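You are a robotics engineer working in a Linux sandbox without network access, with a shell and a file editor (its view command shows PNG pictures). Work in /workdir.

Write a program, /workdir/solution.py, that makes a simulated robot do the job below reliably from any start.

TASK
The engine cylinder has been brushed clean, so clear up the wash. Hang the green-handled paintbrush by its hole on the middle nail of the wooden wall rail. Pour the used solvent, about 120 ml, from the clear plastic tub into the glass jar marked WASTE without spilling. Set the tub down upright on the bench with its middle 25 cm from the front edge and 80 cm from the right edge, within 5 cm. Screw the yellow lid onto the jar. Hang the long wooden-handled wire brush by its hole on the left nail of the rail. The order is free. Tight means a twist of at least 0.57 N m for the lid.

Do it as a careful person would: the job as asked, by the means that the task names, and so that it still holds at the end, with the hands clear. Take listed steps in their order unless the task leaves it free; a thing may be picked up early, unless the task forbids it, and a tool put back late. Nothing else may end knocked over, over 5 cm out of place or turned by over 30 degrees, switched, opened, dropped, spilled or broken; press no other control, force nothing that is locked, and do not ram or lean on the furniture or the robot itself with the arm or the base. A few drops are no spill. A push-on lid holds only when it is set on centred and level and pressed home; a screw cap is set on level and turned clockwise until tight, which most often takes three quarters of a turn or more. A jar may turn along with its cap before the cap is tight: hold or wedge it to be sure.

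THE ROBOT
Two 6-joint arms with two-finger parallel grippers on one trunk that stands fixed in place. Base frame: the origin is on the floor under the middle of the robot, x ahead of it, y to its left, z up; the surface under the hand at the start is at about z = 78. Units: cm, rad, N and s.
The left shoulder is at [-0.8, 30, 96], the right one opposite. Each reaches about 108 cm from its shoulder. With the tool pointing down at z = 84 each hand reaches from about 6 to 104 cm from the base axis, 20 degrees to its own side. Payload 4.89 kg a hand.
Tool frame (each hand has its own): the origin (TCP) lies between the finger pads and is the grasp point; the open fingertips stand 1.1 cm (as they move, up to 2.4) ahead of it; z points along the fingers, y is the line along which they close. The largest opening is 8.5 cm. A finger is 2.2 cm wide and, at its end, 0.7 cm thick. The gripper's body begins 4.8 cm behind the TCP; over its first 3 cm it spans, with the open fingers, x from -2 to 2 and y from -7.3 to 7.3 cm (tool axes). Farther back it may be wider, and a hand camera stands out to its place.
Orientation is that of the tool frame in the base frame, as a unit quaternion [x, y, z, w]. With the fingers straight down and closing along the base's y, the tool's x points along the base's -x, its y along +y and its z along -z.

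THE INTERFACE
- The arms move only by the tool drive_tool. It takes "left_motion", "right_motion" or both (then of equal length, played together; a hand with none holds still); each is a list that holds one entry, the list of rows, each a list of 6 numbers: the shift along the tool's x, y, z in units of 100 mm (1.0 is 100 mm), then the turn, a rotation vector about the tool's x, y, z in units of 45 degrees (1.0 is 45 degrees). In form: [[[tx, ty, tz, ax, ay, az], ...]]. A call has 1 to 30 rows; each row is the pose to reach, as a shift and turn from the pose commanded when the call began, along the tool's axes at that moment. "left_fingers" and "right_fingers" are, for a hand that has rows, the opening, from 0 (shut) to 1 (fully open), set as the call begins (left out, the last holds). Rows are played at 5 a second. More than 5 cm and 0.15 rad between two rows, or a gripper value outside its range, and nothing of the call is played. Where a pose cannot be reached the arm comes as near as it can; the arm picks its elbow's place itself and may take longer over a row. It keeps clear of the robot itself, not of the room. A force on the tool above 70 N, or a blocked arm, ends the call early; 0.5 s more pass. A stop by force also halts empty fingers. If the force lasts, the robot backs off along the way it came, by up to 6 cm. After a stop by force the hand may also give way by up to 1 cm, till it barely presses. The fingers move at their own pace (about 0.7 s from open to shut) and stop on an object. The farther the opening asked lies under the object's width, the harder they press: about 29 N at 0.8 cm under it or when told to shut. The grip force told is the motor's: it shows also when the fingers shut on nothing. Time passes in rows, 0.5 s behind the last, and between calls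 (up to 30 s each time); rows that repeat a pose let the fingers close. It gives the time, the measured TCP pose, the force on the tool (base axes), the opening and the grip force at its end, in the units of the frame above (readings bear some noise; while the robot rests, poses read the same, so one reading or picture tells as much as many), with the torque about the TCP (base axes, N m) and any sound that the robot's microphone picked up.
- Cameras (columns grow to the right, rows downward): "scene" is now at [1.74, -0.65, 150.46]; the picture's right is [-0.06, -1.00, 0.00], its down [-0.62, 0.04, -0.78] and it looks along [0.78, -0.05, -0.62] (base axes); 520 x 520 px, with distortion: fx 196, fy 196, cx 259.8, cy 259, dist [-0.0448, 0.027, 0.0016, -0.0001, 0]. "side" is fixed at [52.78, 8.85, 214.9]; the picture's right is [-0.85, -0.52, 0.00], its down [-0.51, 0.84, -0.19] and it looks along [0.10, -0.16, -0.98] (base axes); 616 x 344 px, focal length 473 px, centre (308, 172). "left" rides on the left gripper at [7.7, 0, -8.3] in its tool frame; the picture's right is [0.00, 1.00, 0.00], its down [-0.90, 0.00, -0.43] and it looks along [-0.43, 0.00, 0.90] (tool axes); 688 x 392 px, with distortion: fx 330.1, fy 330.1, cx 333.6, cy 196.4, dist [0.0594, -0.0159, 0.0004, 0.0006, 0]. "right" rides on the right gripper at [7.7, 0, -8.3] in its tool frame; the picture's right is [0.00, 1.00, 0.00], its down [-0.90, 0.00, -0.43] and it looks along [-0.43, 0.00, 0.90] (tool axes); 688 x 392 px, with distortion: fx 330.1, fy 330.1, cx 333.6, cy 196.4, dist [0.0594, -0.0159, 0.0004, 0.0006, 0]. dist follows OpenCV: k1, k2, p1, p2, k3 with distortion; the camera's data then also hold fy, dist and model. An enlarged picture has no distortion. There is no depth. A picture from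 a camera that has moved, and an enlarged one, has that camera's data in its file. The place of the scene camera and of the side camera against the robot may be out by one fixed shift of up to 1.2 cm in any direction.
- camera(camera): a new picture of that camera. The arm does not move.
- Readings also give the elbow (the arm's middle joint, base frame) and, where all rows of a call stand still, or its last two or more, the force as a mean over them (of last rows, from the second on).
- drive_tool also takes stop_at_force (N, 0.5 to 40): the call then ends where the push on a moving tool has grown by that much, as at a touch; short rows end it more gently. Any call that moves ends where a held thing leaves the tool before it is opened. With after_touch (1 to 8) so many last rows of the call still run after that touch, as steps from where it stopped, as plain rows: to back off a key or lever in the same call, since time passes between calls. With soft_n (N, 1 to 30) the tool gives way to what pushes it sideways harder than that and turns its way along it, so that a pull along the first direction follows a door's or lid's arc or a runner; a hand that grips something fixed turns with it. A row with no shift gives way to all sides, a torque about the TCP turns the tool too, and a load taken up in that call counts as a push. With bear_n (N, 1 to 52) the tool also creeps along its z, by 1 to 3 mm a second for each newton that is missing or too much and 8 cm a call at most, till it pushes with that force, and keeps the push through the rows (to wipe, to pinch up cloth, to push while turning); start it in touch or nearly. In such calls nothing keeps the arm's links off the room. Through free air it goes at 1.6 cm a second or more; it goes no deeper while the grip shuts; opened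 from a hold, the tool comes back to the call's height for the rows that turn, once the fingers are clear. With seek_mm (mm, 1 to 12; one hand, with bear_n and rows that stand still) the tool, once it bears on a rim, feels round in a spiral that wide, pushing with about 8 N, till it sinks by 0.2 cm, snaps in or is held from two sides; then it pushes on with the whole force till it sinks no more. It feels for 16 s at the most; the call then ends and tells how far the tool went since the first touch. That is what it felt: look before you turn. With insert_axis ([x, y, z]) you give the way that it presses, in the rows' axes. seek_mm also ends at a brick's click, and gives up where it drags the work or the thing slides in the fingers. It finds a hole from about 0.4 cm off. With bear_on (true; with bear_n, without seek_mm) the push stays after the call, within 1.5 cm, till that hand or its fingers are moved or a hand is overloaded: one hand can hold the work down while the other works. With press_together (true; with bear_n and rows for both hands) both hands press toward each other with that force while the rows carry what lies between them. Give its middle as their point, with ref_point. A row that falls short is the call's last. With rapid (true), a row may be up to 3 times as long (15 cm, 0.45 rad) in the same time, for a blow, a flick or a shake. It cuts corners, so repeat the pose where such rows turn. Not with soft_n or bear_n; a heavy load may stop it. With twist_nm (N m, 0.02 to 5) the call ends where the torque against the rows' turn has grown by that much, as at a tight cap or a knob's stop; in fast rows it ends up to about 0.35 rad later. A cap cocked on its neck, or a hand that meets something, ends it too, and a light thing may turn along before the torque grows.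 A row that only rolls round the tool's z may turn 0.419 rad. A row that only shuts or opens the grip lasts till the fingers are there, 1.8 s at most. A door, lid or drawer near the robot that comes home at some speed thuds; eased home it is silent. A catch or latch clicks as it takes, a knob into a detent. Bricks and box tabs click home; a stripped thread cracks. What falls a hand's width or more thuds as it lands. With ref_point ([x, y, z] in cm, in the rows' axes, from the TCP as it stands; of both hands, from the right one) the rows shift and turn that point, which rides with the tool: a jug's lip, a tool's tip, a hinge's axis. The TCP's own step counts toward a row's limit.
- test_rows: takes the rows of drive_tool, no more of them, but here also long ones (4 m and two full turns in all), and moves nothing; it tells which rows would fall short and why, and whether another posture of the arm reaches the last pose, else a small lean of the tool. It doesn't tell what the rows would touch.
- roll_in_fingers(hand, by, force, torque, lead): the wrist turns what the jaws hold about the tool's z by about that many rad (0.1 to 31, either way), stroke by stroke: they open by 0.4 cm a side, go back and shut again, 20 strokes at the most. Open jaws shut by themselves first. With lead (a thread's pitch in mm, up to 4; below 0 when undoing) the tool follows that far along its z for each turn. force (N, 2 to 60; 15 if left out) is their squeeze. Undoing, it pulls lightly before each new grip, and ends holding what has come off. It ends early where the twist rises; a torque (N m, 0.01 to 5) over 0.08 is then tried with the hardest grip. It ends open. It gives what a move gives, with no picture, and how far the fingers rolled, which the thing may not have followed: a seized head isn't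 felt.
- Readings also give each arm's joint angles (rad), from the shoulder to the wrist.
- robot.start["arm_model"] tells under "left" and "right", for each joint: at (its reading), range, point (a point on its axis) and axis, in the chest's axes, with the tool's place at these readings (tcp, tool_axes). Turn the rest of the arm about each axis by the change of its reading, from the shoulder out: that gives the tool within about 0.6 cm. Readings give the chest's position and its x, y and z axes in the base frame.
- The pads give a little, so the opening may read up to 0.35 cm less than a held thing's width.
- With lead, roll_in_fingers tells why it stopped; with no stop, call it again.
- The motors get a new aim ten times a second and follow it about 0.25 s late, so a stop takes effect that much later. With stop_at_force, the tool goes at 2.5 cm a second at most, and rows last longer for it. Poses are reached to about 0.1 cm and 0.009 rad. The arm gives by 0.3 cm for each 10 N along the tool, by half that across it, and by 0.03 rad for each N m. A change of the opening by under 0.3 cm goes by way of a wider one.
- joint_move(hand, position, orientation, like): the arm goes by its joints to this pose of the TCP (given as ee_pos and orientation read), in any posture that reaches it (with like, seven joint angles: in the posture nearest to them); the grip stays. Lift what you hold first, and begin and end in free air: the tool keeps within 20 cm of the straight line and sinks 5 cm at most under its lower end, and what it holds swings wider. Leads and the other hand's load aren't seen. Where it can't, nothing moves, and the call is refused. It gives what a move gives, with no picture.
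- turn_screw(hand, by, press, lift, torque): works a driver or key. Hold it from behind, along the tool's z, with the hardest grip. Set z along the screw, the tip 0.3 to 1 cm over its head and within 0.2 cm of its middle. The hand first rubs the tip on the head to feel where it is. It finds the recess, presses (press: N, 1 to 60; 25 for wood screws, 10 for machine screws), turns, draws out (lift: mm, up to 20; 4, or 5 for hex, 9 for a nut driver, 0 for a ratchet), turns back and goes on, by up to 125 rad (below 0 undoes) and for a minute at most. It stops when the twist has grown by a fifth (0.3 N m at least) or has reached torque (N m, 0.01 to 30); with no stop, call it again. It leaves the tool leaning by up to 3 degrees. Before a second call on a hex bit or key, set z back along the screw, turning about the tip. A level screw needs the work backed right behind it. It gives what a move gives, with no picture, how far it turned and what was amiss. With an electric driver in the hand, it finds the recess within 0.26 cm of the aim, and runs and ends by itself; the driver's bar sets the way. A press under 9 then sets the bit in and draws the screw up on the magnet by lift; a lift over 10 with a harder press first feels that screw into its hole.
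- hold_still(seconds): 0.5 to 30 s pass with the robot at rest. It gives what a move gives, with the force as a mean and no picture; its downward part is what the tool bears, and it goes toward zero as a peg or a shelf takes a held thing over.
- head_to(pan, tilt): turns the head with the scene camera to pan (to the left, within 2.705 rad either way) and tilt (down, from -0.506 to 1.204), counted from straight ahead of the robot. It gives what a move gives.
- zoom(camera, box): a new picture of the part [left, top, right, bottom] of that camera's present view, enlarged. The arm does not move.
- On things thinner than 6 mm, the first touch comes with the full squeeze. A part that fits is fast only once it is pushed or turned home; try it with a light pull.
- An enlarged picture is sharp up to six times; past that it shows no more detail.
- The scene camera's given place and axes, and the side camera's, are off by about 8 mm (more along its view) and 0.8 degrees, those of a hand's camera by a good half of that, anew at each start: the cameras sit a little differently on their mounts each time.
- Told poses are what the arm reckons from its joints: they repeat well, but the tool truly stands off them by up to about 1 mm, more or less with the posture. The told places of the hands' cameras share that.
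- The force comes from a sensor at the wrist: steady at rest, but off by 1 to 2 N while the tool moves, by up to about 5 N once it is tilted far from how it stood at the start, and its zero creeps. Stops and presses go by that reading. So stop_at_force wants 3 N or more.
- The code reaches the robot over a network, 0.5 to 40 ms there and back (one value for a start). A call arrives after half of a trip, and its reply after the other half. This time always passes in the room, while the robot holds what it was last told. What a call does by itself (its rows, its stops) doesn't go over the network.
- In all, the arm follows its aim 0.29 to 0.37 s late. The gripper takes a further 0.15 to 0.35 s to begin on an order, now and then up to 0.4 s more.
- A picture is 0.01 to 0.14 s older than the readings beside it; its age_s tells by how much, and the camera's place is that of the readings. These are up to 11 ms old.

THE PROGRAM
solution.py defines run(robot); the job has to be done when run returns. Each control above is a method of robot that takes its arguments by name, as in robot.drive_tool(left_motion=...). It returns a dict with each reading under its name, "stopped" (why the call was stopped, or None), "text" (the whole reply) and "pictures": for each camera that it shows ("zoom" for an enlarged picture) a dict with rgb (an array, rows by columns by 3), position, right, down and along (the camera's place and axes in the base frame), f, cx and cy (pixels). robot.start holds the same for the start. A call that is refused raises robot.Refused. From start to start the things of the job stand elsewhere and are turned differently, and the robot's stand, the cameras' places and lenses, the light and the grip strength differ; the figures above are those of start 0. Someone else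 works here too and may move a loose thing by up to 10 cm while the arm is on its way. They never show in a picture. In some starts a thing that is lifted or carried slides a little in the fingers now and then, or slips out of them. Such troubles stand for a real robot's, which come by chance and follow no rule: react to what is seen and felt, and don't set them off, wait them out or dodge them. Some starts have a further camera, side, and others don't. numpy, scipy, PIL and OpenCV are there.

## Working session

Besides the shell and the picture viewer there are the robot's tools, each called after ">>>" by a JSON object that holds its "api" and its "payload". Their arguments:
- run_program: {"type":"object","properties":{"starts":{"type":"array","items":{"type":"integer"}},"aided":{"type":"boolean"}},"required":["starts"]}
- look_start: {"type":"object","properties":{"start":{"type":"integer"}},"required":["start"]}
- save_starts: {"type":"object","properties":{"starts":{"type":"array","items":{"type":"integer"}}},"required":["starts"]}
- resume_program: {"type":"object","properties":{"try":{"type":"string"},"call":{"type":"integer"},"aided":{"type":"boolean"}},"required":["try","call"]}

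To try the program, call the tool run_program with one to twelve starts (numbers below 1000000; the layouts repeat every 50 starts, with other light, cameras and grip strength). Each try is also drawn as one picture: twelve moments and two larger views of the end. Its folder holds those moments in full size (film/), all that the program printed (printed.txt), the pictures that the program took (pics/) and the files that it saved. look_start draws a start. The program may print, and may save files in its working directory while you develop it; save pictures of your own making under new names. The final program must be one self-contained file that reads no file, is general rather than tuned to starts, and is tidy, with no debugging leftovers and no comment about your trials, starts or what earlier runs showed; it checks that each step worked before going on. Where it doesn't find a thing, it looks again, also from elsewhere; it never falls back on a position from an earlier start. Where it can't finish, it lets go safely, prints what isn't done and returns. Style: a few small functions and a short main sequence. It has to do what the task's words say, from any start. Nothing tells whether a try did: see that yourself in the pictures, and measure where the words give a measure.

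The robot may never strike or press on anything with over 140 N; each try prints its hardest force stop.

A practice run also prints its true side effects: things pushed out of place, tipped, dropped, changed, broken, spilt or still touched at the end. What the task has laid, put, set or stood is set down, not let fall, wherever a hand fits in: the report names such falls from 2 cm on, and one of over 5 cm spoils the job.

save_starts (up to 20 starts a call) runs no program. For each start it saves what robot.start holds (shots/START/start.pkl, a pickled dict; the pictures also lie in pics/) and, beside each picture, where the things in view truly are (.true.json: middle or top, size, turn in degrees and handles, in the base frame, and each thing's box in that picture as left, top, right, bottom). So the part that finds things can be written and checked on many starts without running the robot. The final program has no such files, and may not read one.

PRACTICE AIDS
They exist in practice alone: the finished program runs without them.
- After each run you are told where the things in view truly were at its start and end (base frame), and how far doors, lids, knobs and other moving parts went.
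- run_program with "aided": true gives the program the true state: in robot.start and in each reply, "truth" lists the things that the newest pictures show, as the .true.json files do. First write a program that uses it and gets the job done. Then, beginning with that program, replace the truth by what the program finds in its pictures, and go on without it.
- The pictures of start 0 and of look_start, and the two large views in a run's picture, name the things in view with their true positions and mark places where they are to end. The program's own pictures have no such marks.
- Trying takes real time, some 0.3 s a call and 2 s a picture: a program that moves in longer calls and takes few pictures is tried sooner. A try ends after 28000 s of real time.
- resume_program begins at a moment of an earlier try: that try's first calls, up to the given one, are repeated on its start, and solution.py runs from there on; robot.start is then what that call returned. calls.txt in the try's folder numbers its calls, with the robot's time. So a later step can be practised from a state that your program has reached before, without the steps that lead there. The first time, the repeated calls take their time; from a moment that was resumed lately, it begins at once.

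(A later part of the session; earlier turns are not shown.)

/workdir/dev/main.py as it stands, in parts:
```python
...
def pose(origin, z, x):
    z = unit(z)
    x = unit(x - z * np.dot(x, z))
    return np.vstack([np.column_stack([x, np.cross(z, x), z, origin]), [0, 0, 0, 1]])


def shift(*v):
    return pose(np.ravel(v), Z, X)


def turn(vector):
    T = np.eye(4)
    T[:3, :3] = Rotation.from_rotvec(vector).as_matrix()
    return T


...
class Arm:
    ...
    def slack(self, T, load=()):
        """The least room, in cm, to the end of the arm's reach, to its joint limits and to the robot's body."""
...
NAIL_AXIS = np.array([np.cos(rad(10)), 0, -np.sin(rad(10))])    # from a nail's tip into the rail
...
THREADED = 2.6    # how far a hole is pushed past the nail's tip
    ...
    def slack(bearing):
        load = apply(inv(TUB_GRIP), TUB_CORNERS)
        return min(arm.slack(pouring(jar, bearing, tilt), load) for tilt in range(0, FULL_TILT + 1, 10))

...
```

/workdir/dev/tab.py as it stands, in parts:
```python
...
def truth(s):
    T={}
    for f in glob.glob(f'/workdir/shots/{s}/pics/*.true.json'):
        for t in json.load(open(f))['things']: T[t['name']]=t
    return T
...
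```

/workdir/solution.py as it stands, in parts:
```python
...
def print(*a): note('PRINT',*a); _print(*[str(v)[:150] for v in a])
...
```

```bash
cd /workdir/dev; cat -n main.py | sed -n 421,1000p
```

```text
   421	
   422	
   423	def approach(arm, thing, seen, viewpoint=None):
   424	    """Brings an empty hand over a thing and gives the thing's pose as seen from there."""
   425	    if thing not in seen or not track(arm, thing, seen, viewpoint, OPEN):
   426	        search(arm, thing, seen)
   427	        if not track(arm, thing, seen, viewpoint, OPEN):
   428	            raise Failed(f"the {thing.name} is not to be made out from close by")
   429	    return seen[thing]
   430	
   431	
   432	def calibrate(arm, seen):
   433	    """Finds how a hand's camera really sits on its mount, from the lid's outline in four views."""
   434	    lid = at(approach(arm, LID, seen))
   435	    circle = np.array([heading(a) for a in rad(np.arange(0, 360, 3))])
   436	    rims, sides = np.vstack([circle * LID_RADIUS - 1.35 * Z, circle * LID_RADIUS]), circle[::5, :2].T
   437	    views = []
   438	    for back, height, roll in ((0, 20, 0), (11, 20, 1.57), (11, 20, -1.57), (8, 38, 0)):
   439	        arm.travel(arm.rolled(pose(lid - back * arm.outward(lid) + height * Z, -Z, X), roll))
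   440	        picture = arm.zoom(lid, 6.5)
   441	        found = blobs(tinged_yellow(picture.rgb), 9)
   442	        if not found:
   443	            raise Failed("the lid went out of view")
   444	        views.append((picture, (max(found, key=cv2.contourArea)[:, 0] @ sides).max(0)))
   445	
   446	    def misfit(p):
   447	        outlines = [(picture.pixel(rims + [*p[6:], lid[2]], picture.pose @ shift(p[:3]) @ turn(p[3:6])) @ sides).max(0)
   448	                    - extent for picture, extent in views]
   449	        return np.concatenate(outlines + [p[:3] * 4, p[3:6] * 300])
   450	
   451	    fit = least_squares(misfit, [0] * 6 + list(lid[:2]), loss="soft_l1")
   452	    if np.percentile(np.abs(fit.fun), 85) > 4:
   453	        raise Failed("the views of the lid do not agree")
   454	    arm.mount_error = arm.mount_error @ shift(fit.x[:3]) @ turn(fit.x[3:6])
   455	
   456	
   457	def bench_edge(arm, spot, outward, along):
   458	    """How far along outward the bench ends: at the first long straight change of colour beyond a spot on it."""
   459	    for extra in (0, 8, -8):
   460	        arm.hop(pose(spot + (8 + extra) * outward - 20 * along + 42 * Z, -Z, -along), OPEN)
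   461	        strip = arm.look().flatten(pose(spot, Z, outward), 60, 4)[140:340, 240:]
   462	        shown = cv2.erode(strip.min(-1), np.ones((11, 11)))[:, 3:] > 0
   463	        shade = np.log(cv2.blur(strip, (1, 9)) + 10)
   464	        share = ((norm(shade[:, 3:] - shade[:, :-3], axis=-1) > 0.17) & shown).mean(0)
   465	        if share.max() > 0.65:
   466	            return spot @ outward + (np.argmax(share > 0.65) + 2.5) / 4
   467	    raise Failed("an edge of the bench is not to be seen")
   468	
   469	
   470	NAIL_AXIS = np.array([np.cos(rad(10)), 0, -np.sin(rad(10))])    # from a nail's tip into the rail
   471	RAIL_LENGTH, NAIL_LENGTH, NAIL_RADIUS = 31.5, 4.7, 0.105
   472	
   473	
   474	def find_rail(arm):
   475	    """The middle of the rail's face: a long level brown bar on the wall ahead."""
   476	    for y, z in ((-12, 128), (8, 134), (-32, 122)):
   477	        arm.hop(pose([66, y * arm.sign, z], X, -Z), OPEN)
   478	        picture = arm.look()
   479	        redness = cv2.blur((picture.rgb[..., 0] + 5) / (picture.rgb[..., 1] + 5), (3, 3))
   480	        for blob in blobs(redness > 1.13 * np.median(redness), 5):
   481	            rays = picture.ray(blob[:, 0])
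   482	            low, high = np.percentile(rays / rays[:, :1], [2, 98], axis=0)
   483	            _, length, width = high - low
   484	            if length > 0.4 and 5 * width < length < 8 * width:
   485	                return at(picture.pose) + (low + high) / 2 * RAIL_LENGTH / length
   486	    raise Failed("the rail is not to be seen")
   487	
   488	
   489	def sight_nail(arm, guess, view, window):
   490	    """The tip of the nail near a guess, by triangulation from both sides of a view."""
   491	    for aside in (3, 4):
   492	        eyes, rays = [], []
   493	        for side in (-aside, aside):
   494	            arm.travel(view @ shift(0, side, 0))
   495	            picture = arm.zoom(guess, window + 0.3)
   496	            eyes.append(at(picture.pose))
   497	            rays.append(unit(sight_circle(picture, guess, NAIL_RADIUS, window) - eyes[-1]))
   498	        far = np.linalg.lstsq(np.column_stack([rays[0], -rays[1]]), eyes[1] - eyes[0], rcond=None)[0]
   499	        a, b = eyes + far[:, None] * rays
   500	        if norm(a - b) < 0.15 and norm(a - guess) < 1.5 * window:
   501	            return (a + b) / 2
   502	    raise Failed("the nail is not to be made out")
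   503	
   504	
   505	# ---------------------------------------------------------------- picking up and putting down
   506	
   507	def take(arm, grip, opening, thinnest, thickest, gently=False):
   508	    """Grips what lies at a pose under the hand and lifts it."""
   509	    arm.line(shift(7 * Z) @ grip, 2, opening)
   510	    if arm.feel(grip, 6, 0.45) and arm.pose[2, 3] > grip[2, 3] + 0.3:
   511	        raise Failed("the fingers met something on their way down")
   512	    arm.grip(0)
   513	    arm.taken_at = grip
   514	    if not thinnest < arm.gap < thickest:
   515	        raise Failed("the grip missed")
   516	    if gently:
   517	        arm.grip(arm.gap - 0.05)
   518	    arm.line(shift(3 * Z) @ grip, 0.5)
   519	    arm.rise()
   520	    if arm.gap < thinnest:
   521	        raise Failed("the thing slipped out of the fingers")
   522	
   523	
   524	def release(arm, opening):
   525	    arm.grip(opening)
   526	    arm.taken_at = None
   527	    arm.withdraw(arm.aim @ shift(-5 * Z))
   528	    arm.rise()
   529	
   530	
   531	def put(arm, grip):
   532	    """Lowers what the hand holds toward a pose of the hand until it rests, and lets go."""
   533	    if norm(at(arm.aim) - at(grip)) > 5:
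   534	        arm.hop(shift(9 * Z) @ grip)
   535	        arm.feel(shift(2 * Z) @ grip, 5, 0.5)
   536	    arm.feel(shift(-1.5 * Z) @ grip, 4, 0.15)
   537	    release(arm, min(arm.gap + 2.5, OPEN))
   538	
   539	
   540	def clearance(points, seen, things):
   541	    """The least level distance from points to those of the things that have been seen."""
   542	    gaps = [norm((points - at(seen[thing]))[..., :2], axis=-1).min() - thing.size for thing in things if thing in seen]
   543	    return min(gaps, default=np.inf)
   544	
   545	
   546	# ---------------------------------------------------------------- hanging a brush
   547	
   548	# hole, waist: the x of these on the brush; bore: the hole's radius; sink: how far the fingertips go under the outline;
   549	# nail: the y of its nail from the rail's middle
   550	Hanger = namedtuple("Hanger", "hole waist bore sink opening nail")
   551	HANGERS = {PAINTBRUSH: Hanger(4.05, -2.45, 0.27, 0.35, 3.0, 0), WIRE_BRUSH: Hanger(12.25, 2, 0.44, 2.9, 4.5, 11)}
   552	SHANK = 6.5       # from the fingers to the hole
   553	THREADED = 2.6    # how far a hole is pushed past the nail's tip
   554	
   555	
   556	def brush_grip(arm, brush, place, x, lean=0):
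   557	    """The hand's pose at an x along a brush, leaning by so many degrees."""
   558	    sink = min(HANGERS[brush].sink, place[2, 3] - BENCH - 0.3)
   559	    grip = place @ shift(x * X) @ pose(0 * Z, np.tan(rad(lean)) * X - Z, X) @ shift((sink - TIPS) * Z)
   560	    return arm.rolled(grip, np.clip(arm.joints(grip)[0][5], -3, 3))
   561	
   562	
   563	def hanging_grip(arm, brush, place):
   564	    """The grip that lets the hand's camera look straight through the hole."""
   565	    return brush_grip(arm, brush, place, HANGERS[brush].hole - SHANK, 7)
   566	
   567	
   568	def on_side(place):
   569	    return np.isclose(place[2, 3], BENCH + ON_SIDE)
   570	
   571	
   572	def find_tufts(picture, place):
   573	    """For the wire brush on its side: its pose with the right end forward, and the sign of the y that its tufts are at."""
   574	    def ripple(choice):
   575	        strip = picture.flatten(choice[0] @ shift(-7, 2 * choice[1], 0), 4, 10)[34:47].mean(axis=(0, 2))
   576	        return np.abs(np.fft.rfft(strip * np.hanning(len(strip))))[9:14].max()
   577	
   578	    return max(((place @ turn(Z * angle), side) for angle in (0, np.pi) for side in (1, -1)), key=ripple)
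   579	
   580	
   581	def lay_out(arm, brush, seen):
   582	    """Lays a brush flat on a free part of the bench, where either arm reaches it."""
   583	    place, tufts = find_tufts(arm.look(), seen[brush]) if on_side(seen[brush]) else (seen[brush], 0)
   584	    waist = place @ shift(HANGERS[brush].waist * X)
   585	    grip = max((brush_grip(arm, brush, waist @ turn(Z * angle), 0) for angle in (0, np.pi)), key=arm.slack)
   586	    height = 0.6 if brush is PAINTBRUSH else place[2, 3] - BENCH
   587	    goals = [pose(seen["tub's place"] + [x, y, height], Z, -X) for x in (5, 0) for y in (0, 8, -8, 15, -15)]
   588	    others = {LID, JAR, TUB, PAINTBRUSH, WIRE_BRUSH} - {brush}
   589	    goal = max(goals, key=lambda T: min(clearance(apply(T, [-10 * X, 0 * X, 10 * X]), seen, others), 9))
   590	    take(arm, grip, HANGERS[brush].opening, 0.8, 2.8)
   591	    if tufts:
   592	        rolled = goal @ turn(Z * np.pi * (tufts < 0)) @ turn(X * tufts * rad(55))
   593	        arm.hop(shift(1.3 * Z) @ rolled @ inv(place) @ grip)
   594	        release(arm, arm.gap + 1.5)
   595	    else:
   596	        put(arm, max((goal @ turn(Z * yaw) @ inv(place) @ grip for yaw in (0, 0.5, -0.5)), key=arm.slack))
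   597	    seen[brush] = goal
   598	
   599	
   600	def take_brush(arm, brush, seen):
   601	    """Picks a brush up; gives the pose of its hole in the tool frame, with z through the hole."""
   602	    place = approach(arm, brush, seen, lambda place: shift(14 * Z) @ hanging_grip(arm, brush, place))
   603	    if on_side(place):
   604	        raise Failed("it lies on its side")
   605	    grip = hanging_grip(arm, brush, place)
   606	    take(arm, grip, HANGERS[brush].opening, 0.8, 2.8)
   607	    return inv(grip) @ place @ pose([HANGERS[brush].hole, 0, 0.3], -Z, X)
   608	
   609	
   610	def sight_hole(arm, brush, hole):
   611	    """The pose of the held brush's hole as it is now: the brush may have slid or swung in the fingers."""
   612	    guess = at(arm.pose @ hole)
   613	    found = apply(inv(arm.pose), sight_circle(arm.zoom(guess, 2.5), guess, HANGERS[brush].bore, 2))
   614	    shank = found - apply(hole, -SHANK * X)
   615	    return pose(found, np.cross(shank, Y), shank)
   616	
   617	
   618	def nail_frame(arm, tip, hole):
   619	    """The most upright pose of a hole on a nail's tip that the arm can push home, and the slack that this leaves."""
   620	    frames = [shift(tip) @ turn(Z * arm.sign * yaw) @ pose(0 * tip, NAIL_AXIS, Z) @ turn(-Z * arm.sign * roll)
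   621	              for roll, yaw in rad([(15, 0), (22, 0), (30, 0), (35, 3), (40, 6), (45, 8)])]
   622	    slacks = [min(arm.slack(frame @ shift(THREADED * Z) @ inv(hole)), 1.2) for frame in frames]
   623	    return frames[np.argmax(slacks)], max(slacks)
   624	
   625	
   626	def thread(arm, brush, hole, tip):
   627	    """Slips the hole of the held brush over a nail; tells whether it went on."""
   628	    def before(distance):
   629	        return nail @ shift(-distance * Z) @ inv(hole)
   630	
   631	    nail, _ = nail_frame(arm, tip, hole)
   632	    arm.travel(before(24))
   633	    arm.travel(shift(6 * Z) @ before(10))
   634	    hole = sight_hole(arm, brush, hole)
   635	    nail, _ = nail_frame(arm, tip, hole)
   636	    nail = placed(nail, sight_nail(arm, tip, before(5), 1.2))
   637	    arm.line(before(2), 1)
   638	    hole = sight_hole(arm, brush, hole)
   639	    for _ in range(4):
   640	        miss = at(inv(nail) @ arm.pose @ hole) * [1, 1, 0]
   641	        if norm(miss) < 0.05:
   642	            break
   643	        arm.drive([shift(-nail[:3, :3] @ miss) @ arm.aim] * 4)
   644	    arm.feel(shift(-nail[:3, 2] * at(inv(nail) @ arm.pose @ hole)[2]) @ arm.aim, 4, 0.2)
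   645	    arm.feel(shift(NAIL_AXIS * THREADED) @ arm.aim, 4, 0.2)
   646	    offset = at(arm.pose @ sight_hole(arm, brush, hole)) - at(nail)
   647	    DEBUG(offset, at(hole), np.degrees(rotvec(hole)))
   648	    if offset @ NAIL_AXIS > THREADED - 1.3 and norm(np.cross(offset, NAIL_AXIS)) < HANGERS[brush].bore + 0.1:
   649	        return True
   650	    arm.withdraw(before(3))
   651	    return False
   652	
   653	
   654	def hangs(picture, brush, tip):
   655	    """Whether a picture shows the brush's handle coming down from a nail."""
   656	    plane = pose(tip + THREADED * NAIL_AXIS - 6 * Z, X, Y)
   657	    return brush.colour(picture.flatten(plane, 2, 4), 4).max(1).mean() > 0.6
   658	
   659	
   660	def hang(arms, seen, brush):
   661	    rail = seen["rail"]
   662	    guess = rail + HANGERS[brush].nail * Y - NAIL_LENGTH * NAIL_AXIS
   663	    scout = arms[int(guess[1] > 0)]
   664	    tip = sight_nail(scout, guess, pose(guess, NAIL_AXIS, -Z) @ shift(-4, 0, -18), 3.5)
   665	    scout.park()
   666	    if brush not in seen:
   667	        search(arms[brush is WIRE_BRUSH], brush, seen)
   668	    picker = max(arms, key=lambda arm: arm.joints(grip_on(arm, brush, seen[brush]))[1])
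   669	    arm = picker
   670	    if nail_frame(arm, tip, expected_hole(arm, brush))[1] < 0.6:
   671	        arm = arms[picker is arms[0]]
   672	        if arm.slack(shift(14 * Z) @ grip_on(arm, brush, seen[brush])) < 0.6:
   673	            pass_brush(picker, arm, brush, seen)
   674	    take_brush(arm, brush, seen)
   675	    thread(arm, brush, tip)
   676	    for opening in (3.5, 5, 6.5, OPEN):
   677	        arm.grip(opening)
   678	    arm.taken_at = None
   679	    arm.withdraw(shift(-3 * X) @ arm.aim)
   680	    arm.line(shift(-15 * X) @ arm.aim, 1)
   681	    if not hangs(arm.look(), brush, tip):
   682	        raise Failed("it is not seen hanging on the nail")
   683	    del seen[brush]
   684	    arm.park()
   685	
   686	
   687	# ---------------------------------------------------------------- emptying the tub
   688	
   689	TUB_CORNERS = np.array([[x, y, z] for x in (-7.8, 0, 7.8) for y in (-5.4, 5.4) for z in (0, -TUB_HEIGHT)])
   690	TUB_GRIP = pose([-7.2, 0, -0.1], np.tan(rad(8)) * X - Z, -Y)    # on a sloping end wall
   691	TUB_LIP = shift(6.7, -4.4, 0) @ turn(-Z * rad(45))              # the far corner, on the camera's side
   692	FULL_TILT = 90
   693	
   694	
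   695	def pouring(jar, bearing, tilt):
   696	    """The hand's pose with the tub tipped by tilt degrees over its far corner, close above the jar's mouth."""
   697	    lift = JAR_MOUTH - JAR_RING + max(TUB_HEIGHT * np.cos(rad(tilt)), 1) + 1.2
   698	    lip = shift(at(jar)) @ turn(Z * bearing) @ shift(-0.8, 0, lift) @ turn(Y * rad(tilt))
   699	    return lip @ inv(TUB_LIP) @ TUB_GRIP
   700	
   701	
   702	def best_pour(arm, jar):
   703	    """The slack and bearing of the way of pouring that leaves the arm and the tub the most room."""
   704	    def slack(bearing):
   705	        load = apply(inv(TUB_GRIP), TUB_CORNERS)
   706	        return min(arm.slack(pouring(jar, bearing, tilt), load) for tilt in range(0, FULL_TILT + 1, 10))
   707	
   708	    return max((slack(bearing), bearing) for bearing in rad(np.arange(0, 360, 10)))
   709	
   710	
   711	def take_tub(arm, seen):
   712	    def grip(place):
   713	        ends = [place @ turn(Z * angle) @ TUB_GRIP for angle in (0, np.pi)]
   714	        return max(ends, key=lambda T: min(arm.slack(T), 1) * 20 - T[0, 3])
   715	
   716	    approach(arm, TUB, seen)
   717	    take(arm, grip(approach(arm, TUB, seen, lambda place: shift(12 * Z) @ grip(place))), 3.2, 0.12, 1.2)
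   718	
   719	
   720	def pour(arm, seen):
   721	    def ready(jar):
   722	        return shift(4 * Z) @ pouring(jar, best_pour(arm, jar)[1], 0)
   723	
   724	    if not track(arm, JAR, seen, lambda jar: shift(14 * Z) @ ready(jar)) or not track(arm, JAR, seen, ready):
   725	        raise Failed("the jar is no longer where it was")
   726	    slack, bearing = best_pour(arm, seen[JAR])
   727	    if slack < 0:
   728	        raise Failed("there is no room to pour")
   729	    path = [pouring(seen[JAR], bearing, tilt) for tilt in range(FULL_TILT + 1)]
   730	    arm.travel(shift(4 * Z) @ path[0])
   731	    arm.line(path[0], 1)
   732	    stopped = arm.drive(path[:24:3] + path[24:] + path[-1:] * 15)
   733	    reached = np.argmin([norm(rotvec(inv(arm.aim) @ T)) for T in path])
   734	    arm.follow(between(arm.aim, path[reached]) + path[reached:0:-4] + path[:1])
   735	    if stopped:
   736	        raise Failed(f"the pour was cut short ({stopped})")
   737	
   738	
   739	def stand_tub(arm, seen):
   740	    """Sets the held tub on its place, turned so that it and the hand keep clear of the other things."""
   741	    def room(place):
   742	        grip = place @ TUB_GRIP
   743	        outline = np.vstack([apply(place, TUB_CORNERS), apply(grip, [10 * X, 6 * Y, -6 * Y])])
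   744	        return min(clearance(outline, seen, (JAR, LID, WIRE_BRUSH)), arm.slack(grip), 4)
   745	
   746	    middle = seen["tub's place"] + TUB_HEIGHT * Z
   747	    seen[TUB] = max((shift(middle) @ turn(Z * yaw) for yaw in rad(np.arange(0, 360, 30))), key=room)
   748	    put(arm, seen[TUB] @ TUB_GRIP)
   749	
   750	
   751	def empty_tub(arms, seen):
   752	    arm = arms[0]
   753	    approach(arm, JAR, seen)
   754	    take_tub(arm, seen)
   755	    pour(arm, seen)
   756	    stand_tub(arm, seen)
   757	    tub = approach(arm, TUB, seen)
   758	    if norm((at(tub) - seen["tub's place"])[:2]) > 3:
   759	        raise Failed("the tub stands off its place")
   760	    r, g, b = np.median(arm.look().flatten(shift(-5 * Z) @ tub, 2.5, 4), axis=(0, 1))
   761	    DEBUG(r, g, b)
   762	    if b < 0.8 * min(r, g):
   763	        raise Failed("there is solvent left in the tub")
   764	
   765	
   766	# ---------------------------------------------------------------- closing the jar
   767	
   768	# The lid is as wide as the open hand, so it is gripped off its middle and turned by pressing on its top.
   769	LID_GRIP = pose([2.1, 0, 0], -Z, X)
   770	SNUG, TIGHT, FIRM = 0.2, 0.57, 0.78    # N m: the twist of a lid that is run down, the one asked for, the one to aim at
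   771	
   772	
   773	def lid_grip(arm, lid, roll=0):
   774	    return arm.rolled(pose(lid, -Z, X), roll) @ shift(at(LID_GRIP))
   775	
   776	
   777	def free_lid_grip(arm, lid, seen):
   778	    """A pose of the hand on the lid that keeps clear of the jar and the tub."""
   779	    def room(T):
   780	        outline = apply(T, [[x, y, 0] for x in (-2, 2) for y in (-7.3, 0, 7.3)] + [[10, -3, 0], [10, 3, 0]])
   781	        return min(clearance(outline, seen, (JAR, TUB)), arm.slack(T), 5)
   782	
   783	    return max((lid_grip(arm, at(lid), roll) for roll in sorted(rad(np.arange(-160, 161, 20)), key=abs)), key=room)
   784	
   785	
   786	def lid_slide(arm):
   787	    """How far the held lid sits from its proper place along the tool's x, judged by its near edge."""
   788	    underside = arm.pose @ shift(LID_RADIUS - LID_GRIP[0, 3], 0, 1.4)
   789	    strip = tinged_yellow(arm.look().flatten(underside, 1.5, 40))[50:71].mean(0)
   790	    return (np.argmax(strip < 0.5) - 60) / 40
   791	
   792	
   793	def set_lid(arm, seen):
   794	    """Picks the lid up and seats it on the jar's neck."""
   795	    def seat(jar):
   796	        return lid_grip(arm, [*jar[:2, 3], BENCH + LID_SEAT])
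   797	
   798	    approach(arm, JAR, seen)
   799	    lid = approach(arm, LID, seen, lambda lid: shift(16 * Z) @ free_lid_grip(arm, lid, seen))
   800	    take(arm, free_lid_grip(arm, lid, seen), OPEN, 7.0, 8.45)
   801	    if not track(arm, JAR, seen, lambda jar: seat(jar) @ shift(-5, 0, -11)):
   802	        raise Failed("the jar is no longer where it was")
   803	    slide = lid_slide(arm)
   804	    DEBUG(slide, apply(inv(arm.pose), TRUTH['lid']['centre']) + [2.1, 0, -0.7] if TRUTH else '')
   805	    if abs(slide) > 1:
   806	        raise Failed("the lid has shifted in the fingers")
   807	    seated = seat(seen[JAR]) @ shift(-slide * X)
   808	    arm.line(shift(2.2 * Z) @ seated, 1.5)
   809	    touched = arm.feel(shift(-1 * Z) @ seated, 4, 0.12)
   810	    if arm.pose[2, 3] > seated[2, 3] + 0.4:
   811	        arm.drive([arm.aim] * 3, bear_n=4, seek_mm=8)
   812	        arm.aim = placed(arm.aim, at(arm.pose))
   813	    if not touched or arm.pose[2, 3] > seated[2, 3] + 0.4:
   814	        raise Failed("the lid did not go over the neck")
   815	    seen[LID_ON_JAR] = arm.pose @ shift(slide * X) @ inv(LID_GRIP)
   816	    release(arm, OPEN)
   817	
   818	
   819	def bear_down(arm, rest, push):
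   820	    """Nudges the hand until it pushes straight down with so many newtons."""
   821	    for _ in range(14):
   822	        excess = arm.force - rest - push * Z
   823	        if abs(excess[2]) < 3.5 and norm(excess[:2]) < 7:
   824	            return
   825	        arm.drive(between(arm.aim, shift(np.clip(excess * [0.008, 0.008, 0.025], -0.7, 0.7)) @ arm.aim, 0.2))
   826	
   827	
   828	def wedge(arm, jar, distance):
   829	    """The pose of an open hand that has a distance to go till both its fingertips lie against the jar's side."""
   830	    out = arm.outward(at(jar))
   831	    return pose([*jar[:2, 3], BENCH + 8.8] - (3.7 + distance) * out, np.tan(rad(52)) * out - Z, -Z)
   832	
   833	
   834	def steady(arm, jar):
   835	    """Wedges the jar between the open fingers and keeps pushing."""
   836	    arm.line(wedge(arm, jar, 1.5), 1)
   837	    if not arm.feel(wedge(arm, jar, -1), 4, 0.15):
   838	        raise Failed("the fingers did not meet the jar")
   839	    arm.drive([arm.aim] * 10, bear_n=7, bear_on=True, insert_axis=list(arm.outward(at(jar)) @ arm.aim[:3, :3]))
   840	
   841	
   842	def tighten(arm, lid, helper=None):
   843	    """Turns the lid clockwise under two fingertips until it is firm or slips; gives the greatest twist it took."""
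   844	    start = shift(3.5 * Z) @ lid
   845	    arm.hop(start, 5.5)
   846	    rest, no_twist = arm.force, arm.moment[2]
   847	    if not arm.feel(shift(Z) @ lid, 6, 0.15):
   848	        raise Failed("the fingers did not meet the lid")
   849	    if helper:
   850	        bear_down(arm, rest, 59)
   851	        steady(helper, lid)
   852	    twists, turned = [SNUG if helper else 0], 0
   853	    while turned < (0.7 if helper else 5.6) and max(twists) < FIRM:
   854	        push, step = (30, 0.2) if max(twists) < SNUG else (59, 0.04)
   855	        bear_down(arm, rest, push)
   856	        arm.drive([arm.aim @ turn(Z * step * part) for part in (0.5, 1)])
   857	        turned += step
   858	        twists.append(arm.moment[2] - no_twist)
   859	        if max(twists[:-5], default=0) > max(SNUG, max(twists) - 0.04):
   860	            break
   861	    if helper:
   862	        helper.withdraw(wedge(helper, lid, 6))
   863	    arm.withdraw(placed(arm.aim, at(start)))
   864	    DEBUG(turned, np.array(twists[-14:]))
   865	    return max(twists)
   866	
   867	
   868	def close_jar(arms, seen):
   869	    right, left = arms
   870	    if LID_ON_JAR not in seen or not track(right, LID_ON_JAR, seen, grip=OPEN):
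   871	        set_lid(right, seen)
   872	    lid = approach(right, LID_ON_JAR, seen)
   873	    twist = tighten(right, right.rolled(pose(at(lid), -Z, X), -2.9))
   874	    if SNUG < twist < FIRM - 0.08:
   875	        lid = approach(right, LID_ON_JAR, seen)
   876	        lid = pose(at(lid), -Z, left.outward(at(lid))) @ turn(-0.3 * Z)
   877	        right.hop(shift(12 * Z) @ lid)
   878	        left.hop(wedge(left, lid, 8), OPEN)
   879	        twist = max(twist, tighten(right, lid, left))
   880	    if twist < TIGHT + 0.05:
   881	        raise Failed(f"the lid took a twist of only {twist:.2f} N m")
   882	
   883	
   884	# ---------------------------------------------------------------- the job
   885	
   886	def survey(arms, seen):
   887	    """Calibrates the hand cameras, and finds the rail, the brushes, the jar and the tub's place."""
   888	    right, left = arms
   889	    for arm in (left, right):
   890	        arm.park()
   891	        grey = np.median(arm.look().rgb[:250] * arm.cast, axis=(0, 1))
   892	        arm.cast = grey / grey.mean()
   893	    calibrate(right, seen)
   894	    edge = -bench_edge(right, np.array([64, -45, BENCH]), -Y, X)
   895	    search(right, JAR, seen)
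   896	    search(right, PAINTBRUSH, seen)
   897	    right.park()
   898	    calibrate(left, seen)
   899	    front = -bench_edge(left, np.array([50, 12, BENCH]), -X, -Y)
   900	    seen["tub's place"] = np.array([front + 25, edge + 80, BENCH])
   901	    search(left, WIRE_BRUSH, seen)
   902	    seen["rail"] = find_rail(left)
   903	    DEBUG(seen["rail"], seen["tub's place"])
   904	    left.park()
   905	
   906	
   907	def recover(arm):
   908	    """Backs away from the wall, puts back what the hand still holds, and parks."""
   909	    try:
   910	        if arm.aim[0, 2] > 0.7 and arm.aim[2, 3] > CRUISE:
   911	            arm.line(shift(-15 * X) @ arm.aim, 1)
   912	        if arm.taken_at is not None and arm.gap > 0.12:
   913	            put(arm, arm.taken_at)
   914	        arm.taken_at = None
   915	        arm.park()
   916	    except (Failed, arm.robot.Refused) as trouble:
   917	        print(f"Could not clear the {arm.side} hand: {trouble}")
   918	
   919	
   920	def attempt(what, step, arms, *args):
   921	    """Tries a step up to four times; tells whether it worked."""
   922	    for _ in range(4):
   923	        try:
   924	            step(arms, *args)
   925	            return True
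   926	        except (Failed, arms[0].robot.Refused) as trouble:
   927	            print(f"Trouble with {what}: {trouble}")
   928	            for arm in arms:
   929	                recover(arm)
   930	    return False
   931	
   932	
   933	def run(robot):
   934	    arms, seen = (Arm(robot, "right"), Arm(robot, "left")), {}
   935	    ready = attempt("looking around", survey, arms, seen)
   936	    paintbrush = ready and attempt("the paintbrush", hang, arms, seen, PAINTBRUSH)
   937	    wire_brush = ready and attempt("the wire brush", hang, arms, seen, WIRE_BRUSH)
   938	    tub = paintbrush and attempt("the tub", empty_tub, arms, seen)
   939	    lid = tub and attempt("the lid", close_jar, arms, seen)
   940	    for arm in reversed(arms):
   941	        recover(arm)
   942	    results = {"hanging the paintbrush": paintbrush, "hanging the wire brush": wire_brush,
   943	               "emptying the tub and setting it down": tub, "screwing the lid on": lid}
   944	    undone = [what for what, done in results.items() if not done]
   945	    print("Not done: " + ", ".join(undone) if undone else "The wash is cleared up.")
```

```bash
cd /workdir/dev; cat dbg.py; cat ed.py; cat rs.sh; cat lg.sh; cat pv.py; ls
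```

```text
# ---- debug harness
import time as _time
np.set_printoptions(precision=2,suppress=True,linewidth=200)
_LOG=[]; _P={}; TRUTH={}; OFFSET=np.zeros(3); _N=[0]
def note(*a): _LOG.append(f'[{_N[0]}] '+' '.join(f'{v:.2f}' if isinstance(v,(float,np.floating)) else str(v) for v in a))
import sys as _sys
def DEBUG(*a): note('#',_sys._getframe(1).f_code.co_name,*a)
_print=print
def print(*a): note('PRINT',*a); _print(*[str(v)[:150] for v in a])
class _Robot:
    def __init__(s,r): s._r=r; s.start=r.start; s.Refused=r.Refused
    def __getattr__(s,n):
        def f(**k):
            _N[0]+=1
            r=getattr(s._r,n)(**k)
            if 'left_ee_pos' in r:
                for sd in ('left','right'): _P[sd]=shift(r[sd+'_ee_pos'])@turn(Rotation.from_quat(r[sd+'_orientation']).as_rotvec())
            for t in r.get('truth') or []:
                o=TRUTH.get(t['name'])
                if t['name']=='lid' and t['size'][0]<7: continue
                if o and 'centre' in t and norm(np.subtract(t['centre'],o['centre']))>0.8:
                    note('~',t['name'],t['centre'],t['yaw'],t.get('tilt'),*[('inhand',apply(inv(P),t['centre'])) for P in _P.values() if norm(at(P)-t['centre'])<12])
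                TRUTH[t['name']]=t
            if n=='drive_tool':
                side='left' if 'left_motion' in k else 'right'
                extra=[l[:110] for l in r['text'].split('\n') if not l.startswith(('left','right','chest','head','t:','hardest'))]
                note('  .',side[0],len(k[side+'_motion'][0]),'t',r['t'],r[side+'_ee_pos'],'F',r[side+'_wrist_force'],'Mz',r[side+'_moment'][2],'gap',r[side+'_finger_gap'],r[side+'_finger_force'],*(['!!']+extra if extra else []))
            return r
        return f
_NAMES={'lid on the jar':('lid',0),'lid':('lid',0),'jar':('waste jar',0),'tub':('wash tub',0),'paintbrush':('pale bristled brush',-3.5),'wire brush':('wire brush',0)}
_match=match; _last=[None]
def match(*a):
    _last[0]=_match(*a); return _last[0]
_locate=locate
def locate(picture,thing,near,span):
    r=_locate(picture,thing,near,span); c,P=_last[0]; n,o=_NAMES[thing.name]; t=TRUTH.get(n); e=''
    if t:
        e=apply(P,[o,0,0])[:2]-t['centre'][:2]
        if thing.symmetry>1: e=np.r_[e,(np.degrees(rotvec(P)[2])-t['yaw']-180+thing.symmetry/2)%thing.symmetry-thing.symmetry/2]
    note('locate',thing.name,span,'c',c,'ok' if r is not None else 'NONE',at(P),'err',e)
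    return r
import pickle as _pk
_attempt=attempt; _THINGS={t.name:t for t in (LID,LID_ON_JAR,JAR,TUB,PAINTBRUSH,WIRE_BRUSH)}; _S=[]
def _save():
    arms,seen=_S
    return repr(({getattr(k,'name',k):np.round(v,5).tolist() for k,v in seen.items()},[(a.mount_error.round(6).tolist(),a.cast.tolist()) for a in arms]))
def attempt(what,step,arms,seen,*a):
    _S[:]=arms,seen; open('state.txt','a').write(f'{_N[0]} {what}|{_save()}\n'); note('STEP',what)
    return _attempt(what,step,arms,seen,*a)
def restore(robot,state):
    robot.start['pictures']={s:robot.camera(camera=s)['pictures'][s] for s in ('left','right')}
    robot.start.update({k:v for k,v in robot.hold_still(seconds=0.5).items() if k!='pictures'})
    arms=Arm(robot,'right'),Arm(robot,'left')
    for a,(m,c) in zip(arms,state[1]): a.mount_error,a.cast=np.array(m),np.array(c)
    return arms,{_THINGS.get(k,k):np.array(v) for k,v in state[0].items()}
_run=run
def run(robot):
    for t in robot.start.get('truth') or []:
        TRUTH[t['name']]=t
        if t['name']=='wash bench': OFFSET[:]=np.array(t['top'])-[62.2,0,78]
    t0=_time.process_time()
    try: _run(_Robot(robot))
    finally:
        note('cpu',_time.process_time()-t0); open('log.txt','w').write('\n'.join(_LOG)+'\n')
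import re
class Ed:
    def __init__(s,f='main.py'): s.f=f; s.s=open(f).read()
    def __enter__(s): return s
    def __exit__(s,t,*a):
        if t is None: compile(s.s,s.f,'exec'); open(s.f,'w').write(s.s)
    def r(s,a,b):
        assert s.s.count(a)==1,(s.s.count(a),a); s.s=s.s.replace(a,b)
    def fn(s,name,text):
        m=re.search(r'^( *)def '+name+r'\(.*\n(?:(?:\1 +.*)?\n)*',s.s+'\n',re.M); assert m,name
        body=m.group(0); tail=body[len(body.rstrip('\n')):]
        s.s=(s.s[:m.start()]+(text.strip('\n')+tail if text.strip() else '')+s.s[m.end():]).rstrip('\n')+'\n'
#!/bin/bash
# rs.sh 033s5 'the lid' 'python statements using arms, seen'
st=$(grep -m1 " $2|" /workdir/runs/${1/s/_start}/state.txt)
cd /workdir/dev
{ cat main.py; printf 'def run(robot):\n    arms,seen=restore(robot,%s)\n' "${st#*|}"; echo "$3" | sed 's/^/    /'; echo '    for a in arms[::-1]: recover(a)'; cat dbg.py; } > ../solution.py
echo "step began at call ${st%% *}"
#!/bin/bash
grep -v '  \. .*[0-9]$' /workdir/runs/${1/s/_start}/log.txt | sed 's/locate //; s/  */ /g; s/stopped in row [0-9]* (.* hand): //; s/the force on the tool changed by as much.*/touch/; s/; the commanded.*//' | cut -c1-${2:-150}
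import sys,glob,re,json,cv2,numpy as np,os
from mont import mont
def files(run):
    d=f'/workdir/runs/{run}'
    calls=[int(re.match(r'\s*(\d+)',l).group(1)) for l in open(d+'/calls.txt') if re.match(r'\s*\d+',l) and re.search(r'\b(camera|zoom)\b',l)]
    f=sorted((p for p in glob.glob(d+'/pics/*.png') if not os.path.basename(p).startswith('000_')),key=lambda p:int(os.path.basename(p).split('_')[0]))
    return dict(zip(calls[-len(f):],f))
def pic(run,call,cast=np.ones(3),err=np.eye(4)):
    from main import Picture
    f=files(run)[call]; d=json.load(open(f[:-3]+'json')); d['rgb']=cv2.imread(f)[...,::-1]
    return Picture({k:(np.array(v) if isinstance(v,list) else v) for k,v in d.items()},err,cast)
if __name__=='__main__':
    if os.path.exists('/tmp/a.png'): os.remove('/tmp/a.png')
    F=[];N=[]
    for a in sys.argv[3:]:
        r,c=a.split(':'); r=r.replace('s','_start'); m=files(r)
        for k in c.split(','):
            for j in ([j for j in m if int(k.split('-')[0])<=j<=int(k.split('-')[1])] if '-' in k else [int(k)]): F.append(m[j]); N.append(f'{a.split(":")[0]}:{j}')
    mont(F,'/tmp/a.png',int(sys.argv[1]),float(sys.argv[2]),N)
cal.py
con.py
dbg.py
e1.py
e10.py
e11.py
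e2.py
e3.py
e4.py
e5.py
e6.py
e7.py
e8.py
e9.py
ed.py
edge.py
ev.sh
ih.py
lg.sh
lib0.py
lib1.py
main.py
main_v1.py
mont.py
ortho.py
pourplan.py
pv.py
reach.py
rs.sh
sc.py
t1.py
t2.py
t3.py
t4.py
t5.py
t6.py
t7.py
t8.py
tab.py
tw.sh
```

```bash
cd /workdir/dev; cat tab.py; cat reach.py | head -40; cat ev.sh; cat ih.py; grep -n "def hang" -A28 ../runs/033_start12/solution.py | sed -n 8,60p; python3 -c "
from tab import *
t=truth(12)
for k,v in (t.items() if isinstance(t,dict) else []): print(k,v)
" | tail -30 | cut -c1-260
```

```text
import json,glob,pickle
def truth(s):
    T={}
    for f in glob.glob(f'/workdir/shots/{s}/pics/*.true.json'):
        for t in json.load(open(f))['things']: T[t['name']]=t
    return T
if __name__=='__main__':
  names=set()
  for s in range(50):
    names|=set(truth(s))
  print(names)
  for n in sorted(names):
    print(n)
    for s in range(50):
        t=truth(s).get(n)
        if t: print('  ',s,t.get('centre',t.get('top')),t['size'],t['yaw'],t.get('tilt',''),t.get('foot_top_z',''),t.get('handles',''))
from lib1 import *
d=pickle.load(open('../shots/0/start.pkl','rb'))
for s in ['left','right']:
    T=down(d[s+'_ee_pos']); q,m=ik(s,T); print(q,d[s+'_joint angles'],np.abs(fk(s,q)-T).max())
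print(ik('left',view([99.5,4,130],[0.6,-1,0],28,[1,0,0])))
nd=np.array([np.cos(rad(12)),0,-np.sin(rad(12))])
for side,tip in [('right',[97.3,-2,130.3]),('right',[97.3,3,130.3]),('right',[102.3,-7,130.3]),('right',[102.3,-2,130.3]),('right',[102.3,3,130.3]),('left',[102.3,3,130.3]),('right',[102.3,13,130.3]),('left',[102.3,9,130.3]),('left',[102.3,13,130.3])]:
  print(side,tip)
  sg=1 if side=='right' else -1
  for L,al in [(6.6,0),(11.3,0),(11.3,-20)]:
    out=[]
    for yaw in (0,10):
     for roll in (10,30,50,70,90):
        H=pose(np.array(tip)+nd*2.2,nd,Z); H=turn(Z*rad(yaw*sg),H[:3,3])@H@turn(Z*rad(-roll*sg))
        T=H@shift(-L,0,0)@turn(Y*rad(-al))@shift(0,0,-1.3)
        q,m=ik(side,T); out.append('%5.1f/%4.1f'%(m,q[5]))
     out.append('|')
    print('   L',L,'al',al,*out)
#!/bin/bash
# events: troubles with context
grep -B${2:-3} -E 'PRINT (Trouble|Could)' /workdir/runs/${1/s/_start}/log.txt | sed 's/locate //; s/  */ /g; s/stopped in row [0-9]* (.* hand): //; s/the force on the tool changed by as much.*/touch/; s/; the commanded.*//; s/(.inhand., array(/h/; s/,//g; s/ Mz [-0-9.]*//; s/PRINT Trouble with/!/; s/the [a-z]* arm did not get through//' | grep -v '^--' | cut -c1-130
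import sys,re,numpy as np
for r in sys.argv[1:]:
    print('\n==',r,end=''); last=None; cur=None; pn=None
    for l in open('/workdir/runs/'+r.replace('s','_start')+'/log.txt'):
        m=re.match(r'\[(\d+)\] ~ (.*?) (\[.*?\]) (\S+) (\d+)',l)
        if m: cur=m; continue
        m=re.match(r'\[(\d+)\]   \. . \d+ t (\S+) (\[.*?\]).* gap (\S+) (\S+)',l)
        if m and cur and cur[1]==m[1] and (float(m[5])>12 or 'left the' in l):
            d=np.linalg.norm(np.subtract(eval(cur[3]),eval(m[3])))
            if cur[2]!=pn or int(m[1])>last+8: print('\n ',cur[2][:6],end=' '); pd=-9
            if abs(d-pd)>0.16: print(f'{m[1]}:{d:.1f}/{cur[5]}',end=' '); pd=d
            else: print('.',end='')
            pn=cur[2]; last=int(m[1])
pale bristled brush {'name': 'pale bristled brush', 'centre': [84.3, -27.4, 84.1], 'size': [18.9, 4.2, 1.2], 'yaw': 54.0, 'tilt': 1, 'foot_top_z': [83.4, 84.7], 'box': [156, 269, 237, 313]}
middle nail {'name': 'middle nail', 'top': [104.5, -7.0, 130.4], 'size': [1.2, 4.4], 'yaw': -90.0}
wash tub {'name': 'wash tub', 'centre': [89.7, -27.8, 80.7], 'size': [15.0, 10.2, 5.5], 'yaw': -144.0, 'tilt': 0, 'foot_top_z': [78.0, 83.5], 'box': [207, 277, 238, 331]}
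waste jar {'name': 'waste jar', 'centre': [55.9, -47.4, 84.9], 'size': [10.0, 10.0, 13.8], 'yaw': -81.0, 'tilt': 0, 'foot_top_z': [78.0, 91.8], 'box': [8, 144, 111, 215]}
wash bench {'name': 'wash bench', 'top': [67.3, -5.0, 78.0], 'size': [158.0, 79.5], 'yaw': -90.0}
wire brush {'name': 'wire brush', 'centre': [68.8, 27.3, 80.0], 'size': [26.6, 3.0, 4.0], 'yaw': -7.0, 'tilt': 0, 'foot_top_z': [78.0, 82.0], 'handles': [[61.3, 28.2, 81.3]], 'box': [413, 168, 454, 272]}
left nail {'name': 'left nail', 'top': [104.5, 4.0, 130.4], 'size': [1.2, 4.4], 'yaw': -90.0}grep: ../runs/033_start12/solution.py: No such file or directory
```

```bash
cd /workdir/dev; cat > r2.py <<'E'
import builtins; builtins.DEBUG=lambda *a:None
from main import *
import pickle
class R: start=pickle.load(open('../shots/0/start.pkl','rb'))
arms=Arm(R,'right'),Arm(R,'left')
if __name__=='__main__':
  for arm,tip in ((arms[1],[102.3,4,130.8]),(arms[0],[102.3,3,130.8]),(arms[1],[97.3,4,130.8])):
    tip=np.array(tip); print(arm.side,tip)
    for sink in (0.35,2.2,2.9):
        hole=pose([6.5,0,2.9-sink],[-0.122,0,1],X)
        print(' sink',sink)
        for yaw in (0,5,10,15):
            print('   yaw',yaw,*['%5.1f'%arm.slack(shift(tip)@turn(Z*arm.sign*rad(yaw))@pose(0*tip,NAIL_AXIS,Z)@turn(-Z*arm.sign*rad(roll))@shift(THREADED*Z)@inv(hole)) for roll in (15,30,45,55,65,75,90)])
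E
python3 r2.py; python3 - <<'E'
import sys; sys.path.insert(0,'/workdir/dev')
from tab import *
from collections import defaultdict
D=defaultdict(list)
for s in range(50):
    t=truth(s).get('wash bench')
    if t: D[(round(t['top'][0]-62.2),round(t['top'][1]))].append(s)
print(dict(D))
E
```

```text
left [102.3   4.  130.8]
 sink 0.35
   yaw 0   0.9   1.6   1.9   1.9   1.7   1.3   0.5
   yaw 5   1.5   1.9   2.0   1.9   1.6   1.2   0.3
   yaw 10   1.9   2.1   1.9   1.7   1.3   0.8  -0.1
   yaw 15   2.0   2.0   1.6   1.3   0.8   0.2  -0.7
 sink 2.2
   yaw 0  -0.8  -0.1   0.2   0.2   0.1  -0.3  -1.1
   yaw 5  -0.2   0.2   0.3   0.2  -0.1  -0.5  -1.3
   yaw 10   0.1   0.3   0.2  -0.0  -0.4  -0.9  -1.7
   yaw 15   0.2   0.2  -0.1  -0.5  -0.9  -1.4  -2.3
 sink 2.9
   yaw 0  -1.4  -0.7  -0.4  -0.4  -0.6  -0.9  -1.7
   yaw 5  -0.9  -0.4  -0.3  -0.4  -0.7  -1.1  -1.9
   yaw 10  -0.6  -0.4  -0.5  -0.7  -1.0  -1.5  -2.3
   yaw 15  -0.5  -0.5  -0.8  -1.1  -1.6  -2.1  -2.9
right [102.3   3.  130.8]
 sink 0.35
   yaw 0  -2.4  -1.5  -1.0  -1.0  -1.1  -1.4  -2.1
   yaw 5  -1.7  -1.0  -0.7  -0.8  -1.0  -1.3  -2.2
   yaw 10  -1.1  -0.7  -0.7  -0.8  -1.1  -1.6  -2.4
   yaw 15  -0.8  -0.7  -0.8  -1.1  -1.5  -2.0  -2.9
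 sink 2.2
   yaw 0  -4.0  -3.1  -2.7  -2.6  -2.7  -2.9  -3.7
   yaw 5  -3.3  -2.7  -2.4  -2.5  -2.6  -3.0  -3.8
   yaw 10  -2.8  -2.5  -2.4  -2.5  -2.8  -3.2  -4.1
   yaw 15  -2.6  -2.4  -2.6  -2.8  -3.2  -3.7  -4.5
 sink 2.9
   yaw 0  -4.6  -3.8  -3.3  -3.2  -3.3  -3.5  -4.3
   yaw 5  -4.0  -3.3  -3.1  -3.1  -3.3  -3.6  -4.4
   yaw 10  -3.5  -3.1  -3.1  -3.2  -3.5  -3.9  -4.7
   yaw 15  -3.2  -3.1  -3.2  -3.5  -3.8  -4.3  -5.1
left [ 97.3   4.  130.8]
 sink 0.35
   yaw 0   3.0   6.0   6.3   6.3   6.1   5.8   4.9
   yaw 5   3.1   6.4   6.5   6.4   6.1   5.7   4.7
   yaw 10   3.3   6.6   6.5   6.2   5.9   5.3   4.4
   yaw 15   3.4   6.5   6.2   5.9   5.4   4.8   3.8
 sink 2.2
   yaw 0   3.0   4.4   4.7   4.7   4.5   4.2   3.3
   yaw 5   3.1   4.7   4.8   4.7   4.5   4.0   3.1
   yaw 10   3.3   4.8   4.8   4.5   4.2   3.7   2.8
   yaw 15   3.4   4.8   4.5   4.1   3.7   3.1   2.2
 sink 2.9
   yaw 0   3.0   3.7   4.1   4.1   3.9   3.6   2.7
   yaw 5   3.1   4.1   4.2   4.1   3.8   3.4   2.5
   yaw 10   3.3   4.2   4.1   3.9   3.5   3.1   2.2
   yaw 15   3.4   4.1   3.8   3.5   3.0   2.5   1.6
{(0, -5): [0, 5, 9, 16, 20, 28, 36, 40, 46, 48], (0, 0): [1, 2, 7, 8, 10, 11, 14, 21, 22, 23, 25, 27, 29, 30, 31, 32, 33, 34, 35, 37, 38, 42, 43, 47], (5, 15): [3], (5, 5): [4, 49], (0, 5): [6, 18, 26, 39, 45], (5, -5): [12, 13, 41], (5, 0): [15, 17, 19, 24, 44]}
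```

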